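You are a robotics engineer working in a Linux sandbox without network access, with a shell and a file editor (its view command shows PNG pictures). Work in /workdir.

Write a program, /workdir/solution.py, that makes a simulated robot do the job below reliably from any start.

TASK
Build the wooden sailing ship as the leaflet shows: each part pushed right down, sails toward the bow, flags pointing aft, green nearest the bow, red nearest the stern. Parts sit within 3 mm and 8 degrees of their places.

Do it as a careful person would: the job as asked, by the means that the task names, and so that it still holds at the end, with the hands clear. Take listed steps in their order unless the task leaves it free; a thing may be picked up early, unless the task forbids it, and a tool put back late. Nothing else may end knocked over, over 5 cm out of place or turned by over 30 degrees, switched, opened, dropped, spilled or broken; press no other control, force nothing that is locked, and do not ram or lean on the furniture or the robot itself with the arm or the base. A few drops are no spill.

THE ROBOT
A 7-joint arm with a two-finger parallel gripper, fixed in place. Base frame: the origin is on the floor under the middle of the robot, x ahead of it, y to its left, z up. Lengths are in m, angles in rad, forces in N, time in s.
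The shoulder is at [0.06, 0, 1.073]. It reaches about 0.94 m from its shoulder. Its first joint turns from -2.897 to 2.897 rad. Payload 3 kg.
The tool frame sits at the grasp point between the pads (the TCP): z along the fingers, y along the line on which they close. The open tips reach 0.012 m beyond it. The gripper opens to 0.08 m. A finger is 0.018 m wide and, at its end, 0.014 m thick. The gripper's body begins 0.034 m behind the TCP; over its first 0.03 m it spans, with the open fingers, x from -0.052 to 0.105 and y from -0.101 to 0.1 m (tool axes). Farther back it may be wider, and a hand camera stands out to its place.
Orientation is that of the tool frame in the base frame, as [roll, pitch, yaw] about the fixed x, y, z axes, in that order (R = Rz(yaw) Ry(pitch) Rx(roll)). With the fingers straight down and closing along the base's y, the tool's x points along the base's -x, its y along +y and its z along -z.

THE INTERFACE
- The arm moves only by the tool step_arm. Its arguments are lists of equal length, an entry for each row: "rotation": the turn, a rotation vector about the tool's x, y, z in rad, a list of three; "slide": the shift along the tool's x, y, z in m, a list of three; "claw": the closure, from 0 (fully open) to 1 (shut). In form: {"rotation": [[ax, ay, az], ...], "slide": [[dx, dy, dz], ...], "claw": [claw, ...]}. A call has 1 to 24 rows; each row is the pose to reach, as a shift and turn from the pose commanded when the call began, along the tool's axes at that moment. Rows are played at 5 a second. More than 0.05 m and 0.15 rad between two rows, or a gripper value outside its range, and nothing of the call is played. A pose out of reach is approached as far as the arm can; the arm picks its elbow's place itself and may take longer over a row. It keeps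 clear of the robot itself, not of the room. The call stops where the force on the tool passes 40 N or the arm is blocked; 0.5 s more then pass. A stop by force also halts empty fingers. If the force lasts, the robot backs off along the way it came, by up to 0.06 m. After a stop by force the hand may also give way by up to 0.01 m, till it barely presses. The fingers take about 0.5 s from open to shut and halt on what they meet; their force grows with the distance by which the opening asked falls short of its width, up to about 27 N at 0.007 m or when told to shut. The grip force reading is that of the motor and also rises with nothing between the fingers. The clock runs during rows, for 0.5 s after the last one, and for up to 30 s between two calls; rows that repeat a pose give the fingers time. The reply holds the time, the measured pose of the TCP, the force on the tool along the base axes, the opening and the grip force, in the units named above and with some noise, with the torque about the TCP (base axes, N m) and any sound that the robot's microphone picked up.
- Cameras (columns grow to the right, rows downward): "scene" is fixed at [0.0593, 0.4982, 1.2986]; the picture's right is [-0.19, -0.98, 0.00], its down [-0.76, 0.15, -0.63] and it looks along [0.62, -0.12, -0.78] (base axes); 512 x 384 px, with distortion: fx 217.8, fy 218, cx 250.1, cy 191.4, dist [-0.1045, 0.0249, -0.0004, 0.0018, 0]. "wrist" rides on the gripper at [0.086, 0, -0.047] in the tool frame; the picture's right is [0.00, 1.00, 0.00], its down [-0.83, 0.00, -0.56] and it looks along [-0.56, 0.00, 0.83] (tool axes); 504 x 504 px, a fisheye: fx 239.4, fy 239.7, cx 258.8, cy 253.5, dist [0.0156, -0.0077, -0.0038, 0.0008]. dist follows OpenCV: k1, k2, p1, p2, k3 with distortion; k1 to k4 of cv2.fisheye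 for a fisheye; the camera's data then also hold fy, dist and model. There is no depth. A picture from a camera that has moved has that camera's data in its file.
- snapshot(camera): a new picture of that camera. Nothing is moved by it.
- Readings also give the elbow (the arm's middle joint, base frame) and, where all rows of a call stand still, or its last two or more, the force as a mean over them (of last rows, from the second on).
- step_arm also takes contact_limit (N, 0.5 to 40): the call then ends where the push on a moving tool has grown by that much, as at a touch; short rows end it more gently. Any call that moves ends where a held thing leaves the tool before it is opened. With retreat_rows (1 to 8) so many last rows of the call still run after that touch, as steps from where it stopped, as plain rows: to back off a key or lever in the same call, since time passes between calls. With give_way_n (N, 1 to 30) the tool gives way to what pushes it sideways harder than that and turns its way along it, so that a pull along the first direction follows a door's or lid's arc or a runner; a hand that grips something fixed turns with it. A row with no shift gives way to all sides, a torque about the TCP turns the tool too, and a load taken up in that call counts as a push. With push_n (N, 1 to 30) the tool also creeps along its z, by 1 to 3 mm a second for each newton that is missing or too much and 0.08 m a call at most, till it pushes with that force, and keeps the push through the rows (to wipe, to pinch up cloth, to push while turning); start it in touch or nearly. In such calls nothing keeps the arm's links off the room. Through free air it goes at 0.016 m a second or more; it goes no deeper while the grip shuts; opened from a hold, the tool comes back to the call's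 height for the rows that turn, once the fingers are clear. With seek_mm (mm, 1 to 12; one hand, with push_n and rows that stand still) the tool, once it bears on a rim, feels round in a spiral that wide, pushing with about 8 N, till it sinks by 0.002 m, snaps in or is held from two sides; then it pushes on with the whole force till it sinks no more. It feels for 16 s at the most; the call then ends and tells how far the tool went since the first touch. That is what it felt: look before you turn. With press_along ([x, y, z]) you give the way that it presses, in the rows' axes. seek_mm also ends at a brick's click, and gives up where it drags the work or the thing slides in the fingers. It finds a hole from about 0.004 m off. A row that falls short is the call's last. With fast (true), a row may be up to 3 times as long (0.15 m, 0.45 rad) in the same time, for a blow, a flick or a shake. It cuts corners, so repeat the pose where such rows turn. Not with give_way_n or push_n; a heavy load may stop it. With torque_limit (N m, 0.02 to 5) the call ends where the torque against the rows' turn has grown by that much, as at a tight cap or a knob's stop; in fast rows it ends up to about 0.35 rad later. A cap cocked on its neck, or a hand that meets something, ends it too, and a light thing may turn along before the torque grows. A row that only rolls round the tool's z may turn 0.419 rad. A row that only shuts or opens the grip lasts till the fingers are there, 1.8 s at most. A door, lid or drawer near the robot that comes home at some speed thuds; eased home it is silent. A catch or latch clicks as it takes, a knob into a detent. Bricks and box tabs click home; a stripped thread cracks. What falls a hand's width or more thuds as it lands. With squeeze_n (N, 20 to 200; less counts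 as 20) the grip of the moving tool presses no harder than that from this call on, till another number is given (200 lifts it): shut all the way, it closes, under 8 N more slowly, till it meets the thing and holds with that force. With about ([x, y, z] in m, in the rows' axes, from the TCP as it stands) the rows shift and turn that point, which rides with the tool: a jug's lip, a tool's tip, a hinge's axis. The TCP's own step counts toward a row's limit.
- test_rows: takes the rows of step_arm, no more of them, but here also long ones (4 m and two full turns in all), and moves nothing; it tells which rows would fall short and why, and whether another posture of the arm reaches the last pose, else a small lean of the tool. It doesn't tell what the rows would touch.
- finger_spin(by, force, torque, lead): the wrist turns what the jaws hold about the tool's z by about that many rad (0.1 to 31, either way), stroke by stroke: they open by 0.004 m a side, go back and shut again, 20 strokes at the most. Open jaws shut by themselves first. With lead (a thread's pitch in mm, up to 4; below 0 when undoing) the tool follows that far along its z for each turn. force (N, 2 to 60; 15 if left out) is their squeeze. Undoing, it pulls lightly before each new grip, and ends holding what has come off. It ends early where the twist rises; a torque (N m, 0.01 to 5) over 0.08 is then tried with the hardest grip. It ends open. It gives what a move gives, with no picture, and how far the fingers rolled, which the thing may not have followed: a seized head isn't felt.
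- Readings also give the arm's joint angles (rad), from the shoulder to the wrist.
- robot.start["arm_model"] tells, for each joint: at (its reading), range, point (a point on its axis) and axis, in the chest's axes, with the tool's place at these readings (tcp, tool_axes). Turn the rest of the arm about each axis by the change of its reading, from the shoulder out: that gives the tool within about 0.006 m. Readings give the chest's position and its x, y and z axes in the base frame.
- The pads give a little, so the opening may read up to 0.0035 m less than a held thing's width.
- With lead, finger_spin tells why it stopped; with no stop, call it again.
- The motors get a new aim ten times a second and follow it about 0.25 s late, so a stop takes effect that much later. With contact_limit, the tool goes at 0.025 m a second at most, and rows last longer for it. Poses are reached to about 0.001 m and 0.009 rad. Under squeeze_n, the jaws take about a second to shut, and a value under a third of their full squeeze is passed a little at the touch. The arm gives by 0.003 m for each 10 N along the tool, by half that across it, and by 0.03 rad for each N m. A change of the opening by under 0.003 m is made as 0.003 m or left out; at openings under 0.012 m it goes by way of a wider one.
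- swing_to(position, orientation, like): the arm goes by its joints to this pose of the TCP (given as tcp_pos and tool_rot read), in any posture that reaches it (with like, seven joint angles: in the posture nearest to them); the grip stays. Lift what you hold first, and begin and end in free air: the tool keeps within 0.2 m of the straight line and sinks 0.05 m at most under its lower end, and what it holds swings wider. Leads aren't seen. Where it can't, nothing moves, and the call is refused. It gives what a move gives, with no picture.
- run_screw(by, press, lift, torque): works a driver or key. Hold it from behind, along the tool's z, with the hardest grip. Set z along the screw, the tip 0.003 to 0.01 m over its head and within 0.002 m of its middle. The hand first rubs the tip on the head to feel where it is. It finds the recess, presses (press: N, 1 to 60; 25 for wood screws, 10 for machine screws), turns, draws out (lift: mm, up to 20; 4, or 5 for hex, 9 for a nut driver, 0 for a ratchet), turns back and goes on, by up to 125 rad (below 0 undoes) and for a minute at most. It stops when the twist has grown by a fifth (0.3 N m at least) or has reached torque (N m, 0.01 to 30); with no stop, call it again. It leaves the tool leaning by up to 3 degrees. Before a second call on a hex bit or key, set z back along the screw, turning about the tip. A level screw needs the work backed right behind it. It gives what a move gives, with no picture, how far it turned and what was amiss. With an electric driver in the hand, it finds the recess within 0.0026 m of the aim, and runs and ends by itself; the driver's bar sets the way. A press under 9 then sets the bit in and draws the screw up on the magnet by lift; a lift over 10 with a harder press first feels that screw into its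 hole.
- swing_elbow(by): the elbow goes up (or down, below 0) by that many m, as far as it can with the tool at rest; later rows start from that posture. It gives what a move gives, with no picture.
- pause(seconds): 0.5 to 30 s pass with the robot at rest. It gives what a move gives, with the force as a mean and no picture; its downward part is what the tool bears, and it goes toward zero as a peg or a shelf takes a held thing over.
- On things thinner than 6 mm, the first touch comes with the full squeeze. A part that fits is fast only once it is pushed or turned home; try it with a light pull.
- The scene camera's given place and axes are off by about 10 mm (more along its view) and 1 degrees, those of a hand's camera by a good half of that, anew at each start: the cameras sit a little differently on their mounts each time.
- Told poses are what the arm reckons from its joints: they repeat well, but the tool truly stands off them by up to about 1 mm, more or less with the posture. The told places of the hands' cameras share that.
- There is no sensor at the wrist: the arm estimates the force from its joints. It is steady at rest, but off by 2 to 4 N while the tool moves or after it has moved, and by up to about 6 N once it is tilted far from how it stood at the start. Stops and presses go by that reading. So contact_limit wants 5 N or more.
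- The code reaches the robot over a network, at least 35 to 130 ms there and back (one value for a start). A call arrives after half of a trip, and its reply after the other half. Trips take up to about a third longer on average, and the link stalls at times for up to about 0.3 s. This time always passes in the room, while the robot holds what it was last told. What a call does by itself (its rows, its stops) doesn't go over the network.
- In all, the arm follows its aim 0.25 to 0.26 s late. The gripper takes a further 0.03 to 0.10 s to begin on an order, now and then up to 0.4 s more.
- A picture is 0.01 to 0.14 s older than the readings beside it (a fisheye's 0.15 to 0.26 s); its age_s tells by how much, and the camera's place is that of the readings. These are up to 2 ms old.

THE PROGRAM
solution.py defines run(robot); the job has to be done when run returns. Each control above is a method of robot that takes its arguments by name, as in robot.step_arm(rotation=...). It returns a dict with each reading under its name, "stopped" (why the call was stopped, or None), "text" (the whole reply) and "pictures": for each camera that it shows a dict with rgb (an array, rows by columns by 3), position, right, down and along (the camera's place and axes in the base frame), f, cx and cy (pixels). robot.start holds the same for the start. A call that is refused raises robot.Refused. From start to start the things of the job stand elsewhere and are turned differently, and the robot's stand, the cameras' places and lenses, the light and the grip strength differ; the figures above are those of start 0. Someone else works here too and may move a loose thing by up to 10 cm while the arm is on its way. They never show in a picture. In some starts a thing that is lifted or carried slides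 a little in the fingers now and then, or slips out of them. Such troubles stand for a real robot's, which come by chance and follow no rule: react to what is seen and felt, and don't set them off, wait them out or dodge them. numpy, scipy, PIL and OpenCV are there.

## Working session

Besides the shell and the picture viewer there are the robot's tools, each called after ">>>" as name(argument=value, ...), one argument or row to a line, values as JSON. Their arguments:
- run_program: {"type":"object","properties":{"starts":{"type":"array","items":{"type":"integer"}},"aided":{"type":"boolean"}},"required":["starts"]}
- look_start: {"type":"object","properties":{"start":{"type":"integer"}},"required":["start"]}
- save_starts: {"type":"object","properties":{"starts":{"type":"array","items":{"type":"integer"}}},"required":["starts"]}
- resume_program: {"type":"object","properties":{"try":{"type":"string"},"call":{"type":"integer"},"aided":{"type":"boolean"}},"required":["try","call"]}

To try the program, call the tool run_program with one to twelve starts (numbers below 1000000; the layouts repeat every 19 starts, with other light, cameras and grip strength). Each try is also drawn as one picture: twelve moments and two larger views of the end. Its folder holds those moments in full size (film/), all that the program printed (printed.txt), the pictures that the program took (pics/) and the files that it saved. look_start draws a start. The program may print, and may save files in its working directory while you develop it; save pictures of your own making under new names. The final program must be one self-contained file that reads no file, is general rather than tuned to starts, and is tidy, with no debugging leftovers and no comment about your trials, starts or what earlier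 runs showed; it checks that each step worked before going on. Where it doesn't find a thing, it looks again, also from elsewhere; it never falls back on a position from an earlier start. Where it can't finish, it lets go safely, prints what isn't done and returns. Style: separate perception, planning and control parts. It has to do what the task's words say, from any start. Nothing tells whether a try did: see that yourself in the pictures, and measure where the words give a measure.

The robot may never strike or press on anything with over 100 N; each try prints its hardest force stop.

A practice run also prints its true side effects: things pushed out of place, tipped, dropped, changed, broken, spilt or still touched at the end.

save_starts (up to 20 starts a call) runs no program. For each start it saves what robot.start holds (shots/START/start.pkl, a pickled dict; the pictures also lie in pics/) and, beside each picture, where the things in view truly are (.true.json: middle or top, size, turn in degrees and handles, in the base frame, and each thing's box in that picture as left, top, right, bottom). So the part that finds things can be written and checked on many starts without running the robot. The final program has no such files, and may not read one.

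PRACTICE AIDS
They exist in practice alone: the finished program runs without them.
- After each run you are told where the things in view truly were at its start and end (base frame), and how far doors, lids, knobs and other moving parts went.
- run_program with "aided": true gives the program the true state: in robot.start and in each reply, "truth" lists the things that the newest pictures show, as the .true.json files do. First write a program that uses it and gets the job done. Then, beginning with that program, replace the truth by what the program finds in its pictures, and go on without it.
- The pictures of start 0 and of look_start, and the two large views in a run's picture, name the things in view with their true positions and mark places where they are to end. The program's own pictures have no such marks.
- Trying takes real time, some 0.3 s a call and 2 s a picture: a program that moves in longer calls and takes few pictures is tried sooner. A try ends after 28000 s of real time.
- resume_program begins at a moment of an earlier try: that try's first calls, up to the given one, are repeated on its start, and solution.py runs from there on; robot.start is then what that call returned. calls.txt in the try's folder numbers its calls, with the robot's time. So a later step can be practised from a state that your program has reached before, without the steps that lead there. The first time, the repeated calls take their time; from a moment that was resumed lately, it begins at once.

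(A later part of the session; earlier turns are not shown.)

>>> run_program(
  starts=[19,20,21,23,24,25,26,27,29],
  aided=true,
)

```text
start 19: the program ran to its end; ended at 63 s after 62 calls; force stops 0; side effects: none; picture: runs/011_start19/film.png
truly, at the start (base frame, m): ship hull middle [0.642, 0.427, 0.791], turned -41.0 degrees; ship cabin middle [0.364, 0.34, 0.759], turned 2.0 degrees; ship helm middle [0.425, 0.28, 0.759], turned -10.0 degrees; lifeboat middle [0.599, 0.156, 0.748], turned 35.0 degrees; model cannon middle [0.268, 0.394, 0.751], turned 77.0 degrees; model cannon middle [0.716, -0.062, 0.751], turned 5.0 degrees; short mast middle [0.446, 0.719, 0.803], turned -63.0 degrees; large sail middle [0.235, 0.64, 0.784], turned -35.0 degrees; topmast middle [0.475, 0.234, 0.783], turned -21.0 degrees; small sail middle [0.587, 0.169, 0.756], turned 80.0 degrees; red flag middle [0.614, 0.308, 0.758], turned -151.0 degrees; long mast middle [0.424, 0.764, 0.813], turned -63.0 degrees; large sail middle [0.28, 0.609, 0.784], turned -35.0 degrees; topmast middle [0.796, 0.197, 0.783], turned 24.0 degrees; small sail middle [0.716, 0.06, 0.779], turned -45.0 degrees; yellow flag middle [0.428, 0.418, 0.758], turned 174.0 degrees
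truly, at the end (base frame, m): ship hull middle [0.642, 0.427, 0.791], turned -41.0 degrees; ship cabin middle [0.364, 0.34, 0.759], turned 2.0 degrees; ship helm middle [0.425, 0.28, 0.759], turned -10.0 degrees; model cannon middle [0.268, 0.394, 0.751], turned 77.0 degrees; model cannon middle [0.716, -0.062, 0.751], turned 5.0 degrees; short mast middle [0.446, 0.719, 0.803], turned -63.0 degrees; large sail middle [0.235, 0.64, 0.784], turned -35.0 degrees; topmast middle [0.475, 0.234, 0.783], turned -21.0 degrees; small sail middle [0.587, 0.169, 0.756], turned 80.0 degrees; red flag middle [0.614, 0.308, 0.758], turned -151.0 degrees; long mast middle [0.424, 0.764, 0.813], turned -63.0 degrees; large sail middle [0.28, 0.609, 0.784], turned -35.0 degrees; topmast middle [0.796, 0.197, 0.783], turned 24.0 degrees; small sail middle [0.716, 0.06, 0.779], turned -45.0 degrees; yellow flag middle [0.428, 0.418, 0.758], turned 174.0 degrees; short mast middle [0.468, 0.675, 0.803], turned -63.0 degrees
edge 45.0 0.4250000000000002
hull -0.15202795795510765 0.3308971490884191
no ik

start 20: the program ran to its end; ended at 72 s after 64 calls; force stops 0; side effects: none; picture: runs/011_start20/film.png
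truly, at the start (base frame, m): ship hull middle [0.352, 0.564, 0.791], turned -38.0 degrees; ship cabin middle [0.155, 0.529, 0.759], turned -160.0 degrees; ship helm middle [-0.086, 0.754, 0.759], turned -3.0 degrees; lifeboat middle [0.446, 0.303, 0.748], turned -44.0 degrees; model cannon middle [0.242, 0.325, 0.751], turned 34.0 degrees; model cannon middle [0.199, 0.419, 0.751], turned -173.0 degrees; short mast middle [0.099, 0.82, 0.803], turned -44.0 degrees; large sail middle [-0.008, 0.708, 0.772], turned -91.0 degrees; topmast middle [0.649, 0.345, 0.783], turned -65.0 degrees; small sail middle [0.298, 0.239, 0.748], turned -165.0 degrees; red flag middle [0.378, 0.358, 0.758], turned 28.0 degrees; long mast middle [0.063, 0.854, 0.813], turned -44.0 degrees; large sail middle [-0.011, 0.645, 0.784], turned -43.0 degrees; topmast middle [0.344, 0.412, 0.783], turned -94.0 degrees; small sail middle [0.453, 0.207, 0.779], turned -42.0 degrees; yellow flag middle [0.288, 0.356, 0.758], turned 148.0 degrees
truly, at the end (base frame, m): ship hull middle [0.352, 0.564, 0.791], turned -38.0 degrees; ship cabin middle [0.155, 0.529, 0.759], turned -160.0 degrees; ship helm middle [-0.086, 0.754, 0.759], turned -3.0 degrees; lifeboat middle [0.446, 0.303, 0.748], turned -44.0 degrees; model cannon middle [0.242, 0.325, 0.751], turned 34.0 degrees; model cannon middle [0.199, 0.419, 0.751], turned -173.0 degrees; short mast middle [0.099, 0.82, 0.803], turned -44.0 degrees; large sail middle [-0.008, 0.708, 0.772], turned -91.0 degrees; topmast middle [0.649, 0.345, 0.783], turned -65.0 degrees; small sail middle [0.298, 0.239, 0.748], turned -165.0 degrees; red flag middle [0.378, 0.358, 0.758], turned 28.0 degrees; long mast middle [0.063, 0.854, 0.813],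 turned -44.0 degrees; large sail middle [-0.011, 0.645, 0.784], turned -43.0 degrees; topmast middle [0.344, 0.412, 0.783], turned -94.0 degrees; small sail middle [0.453, 0.207, 0.779], turned -42.0 degrees; yellow flag middle [0.288, 0.356, 0.758], turned 148.0 degrees
edge 45.0 0.3250000000000001
hull 0.14990663761154813 0.32270981156687734

start 21: the program ran to its end; ended at 69 s after 64 calls; force stops 0; side effects: none; picture: runs/011_start21/film.png
truly, at the start (base frame, m): ship hull middle [0.427, 0.492, 0.791], turned -45.0 degrees; ship cabin middle [0.19, 0.432, 0.759], turned 163.0 degrees; ship helm middle [0.514, 0.605, 0.759], turned 90.0 degrees; lifeboat middle [0.37, 0.381, 0.748], turned 141.0 degrees; model cannon middle [0.337, 0.305, 0.751], turned -113.0 degrees; model cannon middle [0.451, 0.261, 0.751], turned -170.0 degrees; short mast middle [0.226, 0.766, 0.803], turned -68.0 degrees; large sail middle [0.069, 0.694, 0.784], turned -55.0 degrees; topmast middle [0.659, 0.459, 0.783], turned 115.0 degrees; small sail middle [0.358, 0.196, 0.761], turned 110.0 degrees; red flag middle [0.409, 0.304, 0.758], turned -11.0 degrees; long mast middle [0.207, 0.813, 0.813], turned -68.0 degrees; large sail middle [0.1, 0.649, 0.784], turned -55.0 degrees; topmast middle [0.702, 0.29, 0.783], turned 83.0 degrees; small sail middle [0.517, 0.147, 0.779], turned -34.0 degrees; yellow flag middle [0.208, 0.566, 0.758], turned -90.0 degrees
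truly, at the end (base frame, m): ship hull middle [0.427, 0.492, 0.791], turned -45.0 degrees; ship cabin middle [0.19, 0.432, 0.759], turned 163.0 degrees; ship helm middle [0.514, 0.605, 0.759], turned 90.0 degrees; lifeboat middle [0.37, 0.381, 0.748], turned 141.0 degrees; model cannon middle [0.337, 0.305, 0.751], turned -113.0 degrees; model cannon middle [0.451, 0.261, 0.751], turned -170.0 degrees; short mast middle [0.226, 0.766, 0.803], turned -68.0 degrees; large sail middle [0.069, 0.694, 0.784], turned -55.0 degrees; topmast middle [0.659, 0.459, 0.783], turned 115.0 degrees; red flag middle [0.409, 0.304, 0.758], turned -11.0 degrees; long mast middle [0.207, 0.813, 0.813], turned -68.0 degrees; large sail middle [0.1, 0.649, 0.784], turned -55.0 degrees; topmast middle [0.702, 0.29, 0.783], turned 83.0 degrees; small sail middle [0.517, 0.147, 0.779], turned -34.0 degrees; yellow flag middle [0.208, 0.566, 0.758], turned -90.0 degrees; short mast middle [0.244, 0.72, 0.803], turned -68.0 degrees
edge 44.0 0.38000000000000017
hull 0.05729605758062454 0.26893001301043046

start 23: the program ran to its end; ended at 71 s after 64 calls; force stops 0; side effects: none; picture: runs/011_start23/film.png
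truly, at the start (base frame, m): ship hull middle [0.408, 0.494, 0.791], turned -38.0 degrees; ship cabin middle [0.107, 0.547, 0.759], turned 112.0 degrees; ship helm middle [0.013, 0.544, 0.759], turned 58.0 degrees; lifeboat middle [0.415, 0.322, 0.748], turned 108.0 degrees; model cannon middle [0.301, 0.448, 0.751], turned 124.0 degrees; model cannon middle [0.237, 0.407, 0.751], turned 127.0 degrees; short mast middle [0.152, 0.762, 0.803], turned -57.0 degrees; large sail middle [-0.025, 0.707, 0.784], turned -29.0 degrees; topmast middle [0.542, 0.52, 0.783], turned 25.0 degrees; small sail middle [0.366, 0.239, 0.748], turned 38.0 degrees; red flag middle [0.28, 0.343, 0.758], turned -144.0 degrees; long mast middle [0.125, 0.804, 0.813], turned -57.0 degrees; large sail middle [0.023, 0.679, 0.784], turned -29.0 degrees; topmast middle [0.348, 0.371, 0.783], turned -27.0 degrees; small sail middle [0.51, 0.174, 0.779], turned -44.0 degrees; yellow flag middle [0.176, 0.435, 0.758], turned -123.0 degrees
truly, at the end (base frame, m): ship hull middle [0.408, 0.494, 0.791], turned -38.0 degrees; ship cabin middle [0.107, 0.547, 0.759], turned 112.0 degrees; ship helm middle [0.013, 0.544, 0.759], turned 58.0 degrees; lifeboat middle [0.415, 0.322, 0.748], turned 108.0 degrees; model cannon middle [0.301, 0.448, 0.751], turned 124.0 degrees; model cannon middle [0.237, 0.407, 0.751], turned 127.0 degrees; short mast middle [0.152, 0.762, 0.803], turned -57.0 degrees; large sail middle [-0.025, 0.707, 0.784], turned -29.0 degrees; topmast middle [0.542, 0.52, 0.783], turned 25.0 degrees; small sail middle [0.366, 0.239, 0.748], turned 38.0 degrees; red flag middle [0.28, 0.343, 0.758], turned -144.0 degrees; long mast middle [0.125, 0.804, 0.813], turned -57.0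 degrees; large sail middle [0.023, 0.679, 0.784], turned -29.0 degrees; topmast middle [0.348, 0.371, 0.783], turned -27.0 degrees; small sail middle [0.51, 0.174, 0.779], turned -44.0 degrees; yellow flag middle [0.176, 0.435, 0.758], turned -123.0 degrees
edge 45.0 0.37500000000000017
hull 0.06081118318204313 0.2628103166302656

start 24: the program ran to its end; ended at 74 s after 64 calls; force stops 0; side effects: none; picture: runs/011_start24/film.png
truly, at the start (base frame, m): ship hull middle [0.38, 0.467, 0.791], turned -45.0 degrees; ship cabin middle [0.166, 0.419, 0.759], turned 42.0 degrees; ship helm middle [0.41, 0.608, 0.759], turned 75.0 degrees; lifeboat middle [0.486, 0.513, 0.748], turned -88.0 degrees; model cannon middle [0.34, 0.319, 0.751], turned -178.0 degrees; model cannon middle [0.597, 0.323, 0.751], turned -34.0 degrees; short mast middle [0.186, 0.784, 0.803], turned -33.0 degrees; large sail middle [0.014, 0.688, 0.784], turned -38.0 degrees; topmast middle [0.471, 0.046, 0.783], turned -131.0 degrees; small sail middle [0.328, 0.249, 0.748], turned -135.0 degrees; red flag middle [0.239, 0.354, 0.758], turned -153.0 degrees; long mast middle [0.144, 0.811, 0.813], turned -33.0 degrees; large sail middle [0.058, 0.654, 0.784], turned -38.0 degrees; topmast middle [0.549, 0.423, 0.783], turned 44.0 degrees; small sail middle [0.479, 0.184, 0.779], turned -57.0 degrees; yellow flag middle [0.231, 0.447, 0.758], turned 170.0 degrees
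truly, at the end (base frame, m): ship hull middle [0.38, 0.467, 0.791], turned -45.0 degrees; ship cabin middle [0.166, 0.419, 0.759], turned 42.0 degrees; ship helm middle [0.41, 0.608, 0.759], turned 75.0 degrees; lifeboat middle [0.486, 0.513, 0.748], turned -88.0 degrees; model cannon middle [0.34, 0.319, 0.751], turned -178.0 degrees; model cannon middle [0.597, 0.323, 0.751], turned -34.0 degrees; short mast middle [0.186, 0.784, 0.803], turned -33.0 degrees; large sail middle [0.014, 0.688, 0.784], turned -38.0 degrees; topmast middle [0.471, 0.046, 0.783], turned -131.0 degrees; small sail middle [0.328, 0.249, 0.748], turned -135.0 degrees; red flag middle [0.239, 0.354, 0.758], turned -153.0 degrees; long mast middle [0.144, 0.811, 0.813], turned -33.0 degrees; large sail middle [0.058, 0.654, 0.784], turned -38.0 degrees; topmast middle [0.549, 0.423, 0.783], turned 44.0 degrees; small sail middle [0.479, 0.184, 0.779], turned -57.0 degrees; yellow flag middle [0.231, 0.447, 0.758], turned 170.0 degrees
edge 45.0 0.3250000000000001
hull 0.06151828996322969 0.2739194436650057

start 25: the program ran to its end; ended at 70 s after 64 calls; force stops 0; side effects: none; picture: runs/011_start25/film.png
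truly, at the start (base frame, m): ship hull middle [0.675, 0.172, 0.791], turned -89.0 degrees; ship cabin middle [0.551, 0.216, 0.759], turned 78.0 degrees; ship helm middle [0.511, 0.099, 0.759], turned 174.0 degrees; lifeboat middle [0.577, 0.519, 0.748], turned -37.0 degrees; model cannon middle [0.597, 0.034, 0.751], turned 5.0 degrees; model cannon middle [0.778, -0.014, 0.751], turned -59.0 degrees; short mast middle [0.815, 0.472, 0.803], turned -59.0 degrees; large sail middle [0.672, 0.565, 0.784], turned -107.0 degrees; topmast middle [0.498, -0.06, 0.783], turned -96.0 degrees; small sail middle [0.647, -0.117, 0.779], turned -128.0 degrees; red flag middle [0.575, -0.026, 0.758], turned 166.0 degrees; long mast middle [0.79, 0.515, 0.813], turned -59.0 degrees; large sail middle [0.656, 0.512, 0.784], turned -107.0 degrees; topmast middle [0.782, -0.079, 0.783], turned 155.0 degrees; small sail middle [0.613, -0.161, 0.779], turned -128.0 degrees; yellow flag middle [0.471, 0.147, 0.758], turned 113.0 degrees
truly, at the end (base frame, m): ship hull middle [0.675, 0.172, 0.791], turned -89.0 degrees; ship cabin middle [0.551, 0.216, 0.759], turned 78.0 degrees; ship helm middle [0.511, 0.099, 0.759], turned 174.0 degrees; lifeboat middle [0.577, 0.519, 0.748], turned -37.0 degrees; model cannon middle [0.597, 0.034, 0.751], turned 5.0 degrees; model cannon middle [0.778, -0.014, 0.751], turned -59.0 degrees; short mast middle [0.815, 0.472, 0.803], turned -59.0 degrees; large sail middle [0.672, 0.565, 0.784], turned -107.0 degrees; topmast middle [0.498, -0.06, 0.783], turned -96.0 degrees; small sail middle [0.647, -0.117, 0.779], turned -128.0 degrees; red flag middle [0.575, -0.026, 0.758], turned 166.0 degrees; long mast middle [0.79, 0.515, 0.813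], turned -59.0 degrees; large sail middle [0.656, 0.512, 0.784], turned -107.0 degrees; topmast middle [0.782, -0.079, 0.783], turned 155.0 degrees; small sail middle [0.613, -0.161, 0.779], turned -128.0 degrees; yellow flag middle [0.471, 0.147, 0.758], turned 113.0 degrees
edge 0.0 0.4300000000000002
hull 0.172 0.24499999999999983

start 26: the program ran to its end; ended at 70 s after 64 calls; force stops 0; side effects: none; picture: runs/011_start26/film.png
truly, at the start (base frame, m): ship hull middle [0.534, 0.456, 0.791], turned -45.0 degrees; ship cabin middle [0.649, 0.482, 0.759], turned -47.0 degrees; ship helm middle [0.439, 0.223, 0.759], turned -164.0 degrees; lifeboat middle [0.457, 0.306, 0.748], turned 174.0 degrees; model cannon middle [0.814, 0.445, 0.751], turned 141.0 degrees; model cannon middle [0.375, 0.357, 0.751], turned -177.0 degrees; short mast middle [0.315, 0.728, 0.803], turned -59.0 degrees; large sail middle [0.192, 0.636, 0.784], turned -61.0 degrees; topmast middle [0.603, 0.079, 0.783], turned -131.0 degrees; small sail middle [0.572, 0.205, 0.754], turned -154.0 degrees; red flag middle [0.599, 0.286, 0.758], turned 119.0 degrees; long mast middle [0.289, 0.771, 0.813], turned -59.0 degrees; large sail middle [0.218, 0.588, 0.784], turned -61.0 degrees; topmast middle [0.765, 0.284, 0.783], turned 162.0 degrees; small sail middle [0.649, 0.147, 0.779], turned -53.0 degrees; yellow flag middle [0.386, 0.458, 0.758], turned -30.0 degrees
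truly, at the end (base frame, m): ship hull middle [0.534, 0.456, 0.791], turned -45.0 degrees; ship cabin middle [0.649, 0.482, 0.759], turned -47.0 degrees; ship helm middle [0.439, 0.223, 0.759], turned -164.0 degrees; lifeboat middle [0.457, 0.306, 0.748], turned 174.0 degrees; model cannon middle [0.814, 0.445, 0.751], turned 141.0 degrees; model cannon middle [0.375, 0.357, 0.751], turned -177.0 degrees; short mast middle [0.315, 0.728, 0.803], turned -59.0 degrees; large sail middle [0.192, 0.636, 0.784], turned -61.0 degrees; topmast middle [0.603, 0.079, 0.783], turned -131.0 degrees; small sail middle [0.572, 0.205, 0.754], turned -154.0 degrees; red flag middle [0.599, 0.286, 0.758], turned 119.0 degrees; long mast middle [0.289, 0.771, 0.813], turned -59.0 degrees; large sail middle [0.218, 0.588, 0.784], turned -61.0 degrees; topmast middle [0.765, 0.284, 0.783], turned 162.0 degrees; small sail middle [0.649, 0.147, 0.779], turned -53.0 degrees; yellow flag middle [0.386, 0.458, 0.758], turned -30.0 degrees
edge 45.0 0.4300000000000002
hull -0.05515432893255067 0.27003571337468185

start 27: the program ran to its end; ended at 74 s after 64 calls; force stops 0; side effects: none; picture: runs/011_start27/film.png
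truly, at the start (base frame, m): ship hull middle [0.401, 0.473, 0.791], turned -44.0 degrees; ship cabin middle [0.123, 0.453, 0.759], turned 6.0 degrees; ship helm middle [0.315, 0.415, 0.759], turned 164.0 degrees; lifeboat middle [0.214, 0.341, 0.748], turned 113.0 degrees; model cannon middle [0.353, 0.217, 0.751], turned -78.0 degrees; model cannon middle [0.515, 0.243, 0.751], turned -12.0 degrees; short mast middle [0.161, 0.699, 0.803], turned -43.0 degrees; large sail middle [-0.039, 0.605, 0.784], turned -40.0 degrees; topmast middle [0.689, 0.36, 0.783], turned -105.0 degrees; small sail middle [0.369, 0.215, 0.748], turned 78.0 degrees; red flag middle [0.36, 0.361, 0.758], turned -67.0 degrees; long mast middle [0.124, 0.733, 0.813], turned -43.0 degrees; large sail middle [0.004, 0.57, 0.784], turned -40.0 degrees; topmast middle [0.634, 0.329, 0.783], turned -13.0 degrees; small sail middle [0.476, 0.152, 0.779], turned -45.0 degrees; yellow flag middle [0.231, 0.503, 0.758], turned -61.0 degrees
truly, at the end (base frame, m): ship hull middle [0.401, 0.473, 0.791], turned -44.0 degrees; ship cabin middle [0.123, 0.453, 0.759], turned 6.0 degrees; ship helm middle [0.315, 0.415, 0.759], turned 164.0 degrees; lifeboat middle [0.214, 0.341, 0.748], turned 113.0 degrees; model cannon middle [0.515, 0.243, 0.751], turned -12.0 degrees; short mast middle [0.161, 0.699, 0.803], turned -43.0 degrees; large sail middle [-0.039, 0.605, 0.784], turned -40.0 degrees; topmast middle [0.689, 0.36, 0.783], turned -105.0 degrees; small sail middle [0.369, 0.215, 0.748], turned 78.0 degrees; red flag middle [0.36, 0.361, 0.758], turned -67.0 degrees; long mast middle [0.124, 0.733, 0.813], turned -43.0 degrees; large sail middle [0.004, 0.57, 0.784], turned -40.0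 degrees; topmast middle [0.634, 0.329, 0.783], turned -13.0 degrees; small sail middle [0.476, 0.152, 0.779], turned -45.0 degrees; yellow flag middle [0.231, 0.503, 0.758], turned -61.0 degrees; short mast middle [0.198, 0.665, 0.803], turned -43.0 degrees
edge 45.0 0.3300000000000001
hull 0.05091168824543146 0.2880113267570424

start 29: the program ran to its end; ended at 66 s after 64 calls; force stops 0; side effects: none; picture: runs/011_start29/film.png
truly, at the start (base frame, m): ship hull middle [0.498, 0.492, 0.791], turned -45.0 degrees; ship cabin middle [0.316, 0.52, 0.759], turned 48.0 degrees; ship helm middle [0.524, 0.276, 0.759], turned 51.0 degrees; lifeboat middle [0.392, 0.313, 0.748], turned 53.0 degrees; model cannon middle [0.548, 0.6, 0.751], turned -178.0 degrees; model cannon middle [0.745, 0.451, 0.751], turned -91.0 degrees; short mast middle [0.429, 0.727, 0.803], turned -50.0 degrees; large sail middle [0.193, 0.655, 0.75], turned 6.0 degrees; topmast middle [0.604, 0.041, 0.783], turned 11.0 degrees; small sail middle [0.459, 0.202, 0.748], turned 61.0 degrees; red flag middle [0.405, 0.41, 0.758], turned -160.0 degrees; long mast middle [0.396, 0.766, 0.813], turned -50.0 degrees; large sail middle [0.132, 0.573, 0.785], turned -56.0 degrees; topmast middle [0.793, 0.388, 0.783], turned 132.0 degrees; small sail middle [0.607, 0.27, 0.748], turned 60.0 degrees; yellow flag middle [0.276, 0.464, 0.758], turned 152.0 degrees
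truly, at the end (base frame, m): ship hull middle [0.498, 0.492, 0.791], turned -45.0 degrees; ship cabin middle [0.316, 0.52, 0.759], turned 48.0 degrees; ship helm middle [0.524, 0.276, 0.759], turned 51.0 degrees; lifeboat middle [0.392, 0.313, 0.748], turned 53.0 degrees; model cannon middle [0.548, 0.6, 0.751], turned -178.0 degrees; model cannon middle [0.745, 0.451, 0.751], turned -91.0 degrees; short mast middle [0.429, 0.727, 0.803], turned -50.0 degrees; large sail middle [0.193, 0.655, 0.75], turned 6.0 degrees; topmast middle [0.604, 0.041, 0.783], turned 11.0 degrees; small sail middle [0.459, 0.202, 0.748], turned 61.0 degrees; red flag middle [0.405, 0.41, 0.758], turned -160.0 degrees; long mast middle [0.396, 0.766, 0.813], turned -50.0 degrees; large sail middle [0.132, 0.573, 0.785], turned -56.0 degrees; topmast middle [0.793, 0.388, 0.783], turned 132.0 degrees; small sail middle [0.607, 0.27, 0.748], turned 60.0 degrees; yellow flag middle [0.276, 0.464, 0.758], turned 152.0 degrees
edge 45.0 0.4250000000000002
hull -0.00424264068711924 0.27503571337468186
```

```bash
cd /workdir && ls && ls src dev runs && wc -l src/* dev/*.py
```

```text
dev
pics
runs
shots
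solution.py
src
start0
tmp
dev:
base.py
cal.pkl
common.py
e1.py
e2.py
e3.py
e4.py
e5.py
m2.py
m_hull.py
m_parts.py
t.py
t_kin.py
view.py

runs:
002_start6
003_start6
004_start6
005_start6
007_start0
007_start3
008_start3
008_start9
009_start6
010_start3
011_start19
011_start20
011_start21
011_start23
011_start24
011_start25
011_start26
011_start27
011_start29

src:
a_geom.py
b2_parts.py
b_shape.py
c_cam.py
d_fit.py
f_kin.py
   88 src/a_geom.py
  118 src/b2_parts.py
  163 src/b_shape.py
   53 src/c_cam.py
  105 src/d_fit.py
   71 src/f_kin.py
   39 dev/base.py
   74 dev/common.py
   19 dev/e1.py
   50 dev/e2.py
   34 dev/e3.py
   36 dev/e4.py
   63 dev/e5.py
   45 dev/m2.py
   34 dev/m_hull.py
   39 dev/m_parts.py
   18 dev/t.py
   19 dev/t_kin.py
   32 dev/view.py
 1100 total
```

```bash
cd /workdir && cat src/a_geom.py src/b_shape.py src/b2_parts.py
```

```text
import itertools

import cv2
import numpy as np
from scipy import ndimage
from scipy.spatial import ConvexHull, cKDTree
from scipy.spatial.transform import Rotation

# =============================================================================
# Geometry. Poses are 4 x 4 matrices, lengths are in metres.
# =============================================================================

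MM = 1e-3
DEG = np.pi / 180
EX, EY, EZ = np.eye(3)
TOOL_DOWN = np.diag([-1.0, 1.0, -1.0])


def unit(v):
    v = np.asarray(v, float)
    return v / (np.linalg.norm(v, axis=-1, keepdims=True) + 1e-12)


def turn(vector):
    return Rotation.from_rotvec(vector).as_matrix()


def turn_vector(matrix):
    return Rotation.from_matrix(matrix).as_rotvec()


def pose(rotation=None, position=(0, 0, 0)):
    T = np.eye(4)
    if rotation is not None:
        T[:3, :3] = rotation
    T[:3, 3] = position
    return T


def inverse(T):
    return pose(T[:3, :3].T, -T[:3, :3].T @ T[:3, 3])


def apply(T, points):
    return np.asarray(points) @ T[:3, :3].T + T[:3, 3]


def shifted(T, offset):
    return pose(T[:3, :3], T[:3, 3] + offset)


def nudged(T, twist, pivot=None):
    """T shifted by twist[:3] and turned by twist[3:] about pivot, all in the outer frame."""
    pivot = T[:3, 3] if pivot is None else pivot
    R = turn(twist[3:])
    return pose(R @ T[:3, :3], R @ (T[:3, 3] - pivot) + pivot + twist[:3])


def gap(A, B):
    """Distance and angle between two poses."""
    return np.linalg.norm(A[:3, 3] - B[:3, 3]), np.linalg.norm(turn_vector(A[:3, :3].T @ B[:3, :3]))


def between(A, B, share):
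    spin = turn_vector(B[:3, :3] @ A[:3, :3].T)
    return nudged(A, share * np.r_[B[:3, 3] - A[:3, 3], spin])


def heading(v):
    return np.arctan2(v[1], v[0])


def level(angle):
    return np.array([np.cos(angle), np.sin(angle), 0.0])


def angle_between(a, b):
    return np.arccos(np.clip(np.sum(unit(a) * unit(b), axis=-1), -1, 1))


def aligning(a, b):
    """The smallest rotation that takes direction a to direction b."""
    axis = np.cross(unit(a), unit(b))
    if np.linalg.norm(axis) < 1e-8:
        axis = np.cross(a, EY if abs(unit(a)[1]) < 0.9 else EX)
    return turn(unit(axis) * angle_between(a, b))


# =============================================================================
# Shapes: every thing is a union of convex solids
# =============================================================================

class Solid:
    """A convex solid, lofted through rings of corner points that are given in mm."""

    def __init__(self, rings, material, outlined=True, mark=False):
        rings = np.asarray(rings, float) * MM
        self.material, self.outlined, self.mark = material, outlined, mark
        self.corners = rings.reshape(-1, 3)
        index = np.arange(len(self.corners)).reshape(rings.shape[:2])
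        following = np.roll(index, -1, 1)
        sides = np.stack([index[:-1], following[:-1], following[1:], index[1:]], -1).reshape(-1, 4)
        self.faces = [index[0], index[-1], *sides]
        normals, middles = [], []
        for face in self.faces:
            ring = self.corners[face] - self.corners[face].mean(0)
            normal = unit(np.cross(ring, np.roll(ring, -1, 0)).sum(0) / MM ** 2)
            middles.append(self.corners[face].mean(0))
            normals.append(normal * np.sign(normal @ (middles[-1] - self.corners.mean(0))))
        self.normals = np.array(normals)
        self.offsets = np.sum(self.normals * middles, 1)

    def edges(self):
        """Both ends of each edge and the normals of its two faces."""
        faces_of = {}
        for k, face in enumerate(self.faces):
            for ends in zip(face, np.roll(face, -1)):
                faces_of.setdefault(tuple(sorted(ends)), []).append(k)
        return [(*self.corners[list(ends)], *self.normals[faces]) for ends, faces in faces_of.items()]

    def skin(self, spacing, rng):
        """Points spread over the surface, and their normals."""
        points, normals = [], []
        for face, normal in zip(self.faces, self.normals):
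            first, *others = self.corners[face]
            for b, c in zip(others, others[1:]):
                count = int(np.linalg.norm(np.cross(b - first, c - first)) / 2 / spacing ** 2 + rng.random())
                uv = (rng.random(2) + np.outer(np.arange(count), (0.7548777, 0.5698403))) % 1
                uv = np.where(uv.sum(1, keepdims=True) > 1, 1 - uv, uv)
                points.append(first + uv @ np.array([b - first, c - first]))
                normals.append(np.tile(normal, (count, 1)))
        return np.concatenate(points), np.concatenate(normals)


def rectangle(x0, x1, y0, y1, z):
    return [(x0, y0, z), (x1, y0, z), (x1, y1, z), (x0, y1, z)]


def box(x, y, z, material, **options):
    """A box; each extent is a pair of ends, or a width about zero."""
    (x0, x1), (y0, y1), (z0, z1) = [e if np.ndim(e) else (-e / 2, e / 2) for e in (x, y, z)]
    return Solid([rectangle(x0, x1, y0, y1, z0), rectangle(x0, x1, y0, y1, z1)], material, **options)


def peg(x, y, widths, heights, material, **options):
    """An upright square bar with these widths at these heights."""
    rings = [rectangle(x - w / 2, x + w / 2, y - w / 2, y + w / 2, z) for w, z in zip(widths, heights)]
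    return Solid(rings, material, **options)


def rod(a, b, radius, material, end_radius=None, sides=12, **options):
    axis = unit(np.subtract(b, a))
    u = unit(np.cross(axis, EX if abs(axis[0]) < 0.9 else EY))
    angles = np.arange(sides) * 2 * np.pi / sides
    circle = (np.outer(np.cos(angles), u) + np.outer(np.sin(angles), np.cross(axis, u))) * (1 + 1.6 / sides ** 2)
    return Solid([a + radius * circle, b + (end_radius or radius) * circle], material, **options)


def mirrored(half, z):
    """A level ring from its port half."""
    return [(x, y, z) for x, y in half] + [(x, -y, z) for x, y in half[::-1] if y > 0]


class Shape:
    """Solids with points along their edges and on their surface.

    Marks (holes, windows) are only seen and hide nothing; hems are further lines that show as edges.
    """

    def __init__(self, solids, spacing=1.5 * MM, hems=()):
        self.solids, self.spacing = solids, spacing
        bulk = [s for s in solids if not s.mark]
        self.normals = np.concatenate([s.normals for s in bulk]).astype(np.float32)
        self.offsets = np.concatenate([s.offsets for s in bulk]).astype(np.float32)
        self.firsts = np.cumsum([0] + [len(s.offsets) for s in bulk[:-1]])
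        self.corners = np.concatenate([s.corners for s in bulk])
        self.middle = (self.corners.min(0) + self.corners.max(0)) / 2
        self.radius = np.linalg.norm(self.corners - self.middle, axis=1).max()
        self._sample_edges(hems)
        self._sample_skin()

    def _sample_edges(self, hems):
        edges = [edge for solid in self.solids if solid.outlined for edge in solid.edges()]
        edges += [(a, b, EZ, -EZ) for hem in hems for a, b in itertools.pairwise(np.array(hem) * MM)]
        rows = []
        for a, b, left, right in edges:
            length = np.linalg.norm(b - a)
            if length > 0.8 * MM:
                count = max(1, int(length / self.spacing + 0.37))
                rows += [(a + (b - a) * (k + 0.5) / count, unit(b - a), left, right) for k in range(count)]
        rows = np.array(rows).reshape(-1, 4, 3)
        self.edge_points, self.edge_tangents, self.edge_left, self.edge_right = rows.transpose(1, 0, 2)
        self.edge_sharp = np.sum(self.edge_left * self.edge_right, 1) < 0.6

    def _sample_skin(self):
        rng = np.random.default_rng(0)
        skins = [s.skin(self.spacing, rng) for s in self.solids]
        points, normals = (np.concatenate(x) for x in zip(*skins))
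        materials = np.repeat([s.material for s in self.solids], [len(p) for p, _ in skins])
        outside = self.clearance(points + 0.1 * MM * normals) > 0
        for solid in self.solids:
            if solid.mark:
                under = (points @ solid.normals.T - solid.offsets).max(1) < 0.3 * MM
                outside &= ~under | (materials == solid.material)
        order = rng.permutation(np.flatnonzero(outside))
        self.skin_points, self.skin_normals, self.skin_materials = points[order], normals[order], materials[order]

    def clearance(self, points):
        """A lower bound of each point's distance to the shape; negative inside."""
        heights = self.normals @ points.astype(np.float32).T - self.offsets[:, None]
        return np.maximum.reduceat(heights, self.firsts).min(0)

    def hides(self, eye, points, grow=0.0):
        """Whether the shape, grown by so much, stands between the eye and each point."""
        rays = eye - points
        share = np.clip(np.sum((self.middle - points) * rays, 1) / np.sum(rays * rays, 1), 0, 1)
        near = np.linalg.norm(points + share[:, None] * rays - self.middle, axis=1) < self.radius + 2 * abs(grow)
        hidden = np.zeros(len(points), bool)
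        if near.any():
            start = self.normals @ points[near].astype(np.float32).T - self.offsets[:, None] - np.float32(grow)
            rate = self.normals @ rays[near].astype(np.float32).T
            rate[rate == 0] = 1e-9
            crossing = -start / rate
            enter = np.maximum.reduceat(np.where(rate < 0, crossing, 0), self.firsts)
            leave = np.minimum.reduceat(np.where(rate > 0, crossing, 1), self.firsts)
            hidden[near] = (np.maximum(enter, 0) < np.minimum(leave, 1)).any(0)
        return hidden


class Body:
    """A shape at a pose."""

    def __init__(self, shape, at):
        self.shape, self.pose = shape, at

    @property
    def middle(self):
        return apply(self.pose, self.shape.middle)

    @property
    def skin(self):
        return apply(self.pose, self.shape.skin_points)

    def clearance(self, points):
        return self.shape.clearance(apply(inverse(self.pose), points))

    def hides(self, eye, points, grow=0.0):
        back = inverse(self.pose)
        return self.shape.hides(apply(back, eye), apply(back, points), grow)


# =============================================================================
# The kit and the hand (mm). A part's origin is the foot of its socket or tenon, its x points to the bow.
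# =============================================================================

BENCH, PINE, TEAK, ROOF, CLOTH, DARK, BRASS, RED, GREEN, YELLOW, WALL = range(11)
DECK = 70
MAST_X = (100, 0, -95)
RAIL = [(-191.3, 35.1), (-150, 41.4), (-95, 46.3), (-20, 48.7), (50, 47.6), (100, 42.6), (140, 33.5), (170, 20), (202, 1.5)]


def stud(x, y, foot, top, material=TEAK):
    """The kit's square peg with its bevelled end."""
    return peg(x, y, (8, 8, 5.7), (foot, top - 2, top), material)


def hole(x, width, z):
    return peg(x, 0, (width, width), (z - 0.05, z + 0.05), DARK, mark=True)


def hull_shape():
    deck = np.array(mirrored(RAIL, DECK)) * (0.995, 0.98, 1)
    plank = deck - 0.5 * EZ
    solids = [Solid([deck * (0.85, 0.4, 0.3), deck * (0.97, 0.93, 0.65), plank], DARK, outlined=False),
              Solid([plank, deck], PINE, outlined=False),
              box((-126, 136), 86, (0, 12), DARK, outlined=False),
              box((-110, 120), 30, (12, 25), DARK, outlined=False),
              rod((165, 0, 71.5), (245.5, 0, 97.7), 4, TEAK, 2.6)]
    solids += [stud(x, y, DECK, DECK + 8) for x, y in ((-170, 0), (-138, 0), (-58, 0), (-38, 0), (52, 24), (52, -24))]
    solids += [hole(x, 8.2, DECK) for x in MAST_X]
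    rail = mirrored(RAIL, DECK + 1.4)
    return Shape(solids, 3 * MM, [rail + rail[:1]])


def cabin_shape():
    return Shape([box(56, 53.6, (0, 26.6), WALL), box(59.6, 57.5, (26.6, 30), ROOF), stud(12, 0, 30, 38)], 2 * MM)


def boat_shape():
    half = [(-29.2, 0), (-20, 8.3), (-8.6, 11), (8.6, 11), (20, 8.3), (29.2, 0)]
    rim = np.array(mirrored(half, 16.7))
    wells = [box((x - 3, x + 3), 14, (16.65, 16.75), DARK, mark=True, outlined=False) for x in (-17, -5.5, 5.5, 17)]
    return Shape([Solid([rim * (0.84, 0.86, 0), rim], ROOF), *wells])


def helm_shape():
    spokes = 9.5 * np.exp(1j * np.arange(9) * np.pi / 4)
    wheel = [rod((0, a.real, 25.4 + a.imag), (0, b.real, 25.4 + b.imag), 1.2, BRASS, sides=4, outlined=False)
             for a, b in [*itertools.pairwise(spokes), *zip(1.26 * spokes[:4], 1.26 * spokes[4:8])]]
    rim = [(0, 10.5 * np.sin(a), 25.4 + 10.5 * np.cos(a)) for a in np.linspace(-2.4, 2.4, 13)]
    return Shape([box(15.7, 15.7, (0, 13.9), DARK), *wheel], MM, [rim])


def cannon_shape():
    return Shape([box(15.6, 21.6, (0, 12.1), DARK), rod((0, 10.6, 16.2), (0, -20.5, 17.6), 3.9, BRASS, 3.4)], MM)


def mast_shape(length):
    collar = length - 26
    return Shape([peg(0, 0, (5.7, 8, 8), (0, 2, 14), TEAK), rod((0, 0, 14), (0, 0, 16.5), 7.6, DARK),
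                  rod((0, 0, 16.5), (0, 0, collar - 4), 5.9, TEAK), rod((0, 0, collar - 4), (0, 0, collar), 7.6, DARK),
                  stud(0, 0, collar, length)])


def topmast_shape():
    return Shape([rod((0, 0, 0), (0, 0, 17.9), 13.6, DARK, sides=16), rod((0, 0, 17.9), (0, 0, 58), 5.4, TEAK),
                  rod((0, 0, 58), (0, 0, 62), 7.4, DARK), stud(0, 0, 62, 87)])


def sail_shape(yard, head, foot, drop):
    def cloth(down, across):
        belly = (1 - across ** 2) * (20 * down - 16.8 * down ** 2)
        return 12.1 + 11.5 * down - 5.9 * down ** 2 + belly, across * (head + down * (foot - head)), 6 - down * (6 + drop)

    solids = [box((-16.9, 7.9), 17.8, (0, 12), TEAK), hole(0, 8.8, 12), hole(0, 8.8, 0),
              rod((11, -yard, 7), (11, yard, 7), 2.95, TEAK)]
    for (top, low), (left, right) in itertools.product(((0, 0.45), (0.45, 0.98)), ((-0.98, -0.4), (-0.4, 0.4), (0.4, 0.98))):
        patch = np.array([cloth(top, left), cloth(top, right), cloth(low, right), cloth(low, left)])
        solids.append(Solid([patch - 0.4 * EX, patch + 0.4 * EX], CLOTH, outlined=False))
    side = (0.08, 0.3, 0.55, 0.8)
    hem = [cloth(d, -1) for d in side] + [cloth(1, a) for a in np.linspace(-1, 1, 7)] + [cloth(d, 1) for d in side[::-1]]
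    return Shape(solids, 2 * MM, [hem])


def flag_shape(colour):
    pennant = Solid([[(-1, y, 19), (-1, y, 35.6), (-27.2, y, 27.5)] for y in (-0.4, 0.4)], colour)
    return Shape([box(14.7, 14.7, (0, 15.7), colour), rod((0, 0, 15.7), (0, 0, 35.8), 1.6, TEAK, sides=8), pennant], MM)


def sail_rack_shape(seat):
    posts = [box((x - 6.8, x + 6.8), 13.6, (11, seat), PINE) for x in (-55, 0, 55)]
    pins = [box((x - 3.8, x + 3.8), 7.6, (seat, seat + 10), PINE) for x in (-55, 0, 55)]
    return Shape([box(164, 59.5, (0, 11), PINE), *posts, *pins], 3 * MM)


def finger_shape():
    """The finger on the tool's +y side; the face of its pad is at y = 0."""
    return Shape([box(17.8, (0, 13.6), (-8, 9.6), DARK),
                  Solid([rectangle(-9, 9, 7, 14, -6.5), rectangle(-10.5, 10.5, 15, 25.5, -23)], WALL),
                  box(21, (10, 25.5), (-36, -23), WALL)])


def palm_shape():
    """The gripper's body, its camera and the wrist's last link."""
    return Shape([Solid([rectangle(-21, 21, -102, 102, -34), rectangle(-32, 32, -104, 104, -108)], WALL),
                  box((-53, -25), 36, (-82, -45), DARK), box((74, 108), 36, (-84, -44), DARK),
                  Solid([rectangle(74, 80, -8, 8, -62), rectangle(25, 80, -8, 8, -100)], DARK),
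                  rod((0, 0, -108), (0, 0, -165), 46, WALL), box(66, (-95, 98), (-152, -108), WALL)], 10 * MM)


FINGER = finger_shape()
PALM = palm_shape()
PALM_FRONT = Shape(PALM.solids[:1], 20 * MM)


def fingers_at(tool, opening):
    return [Body(FINGER, tool @ pose(turn(EZ * side)) @ pose(None, EY * opening / 2)) for side in (0, np.pi)]
```

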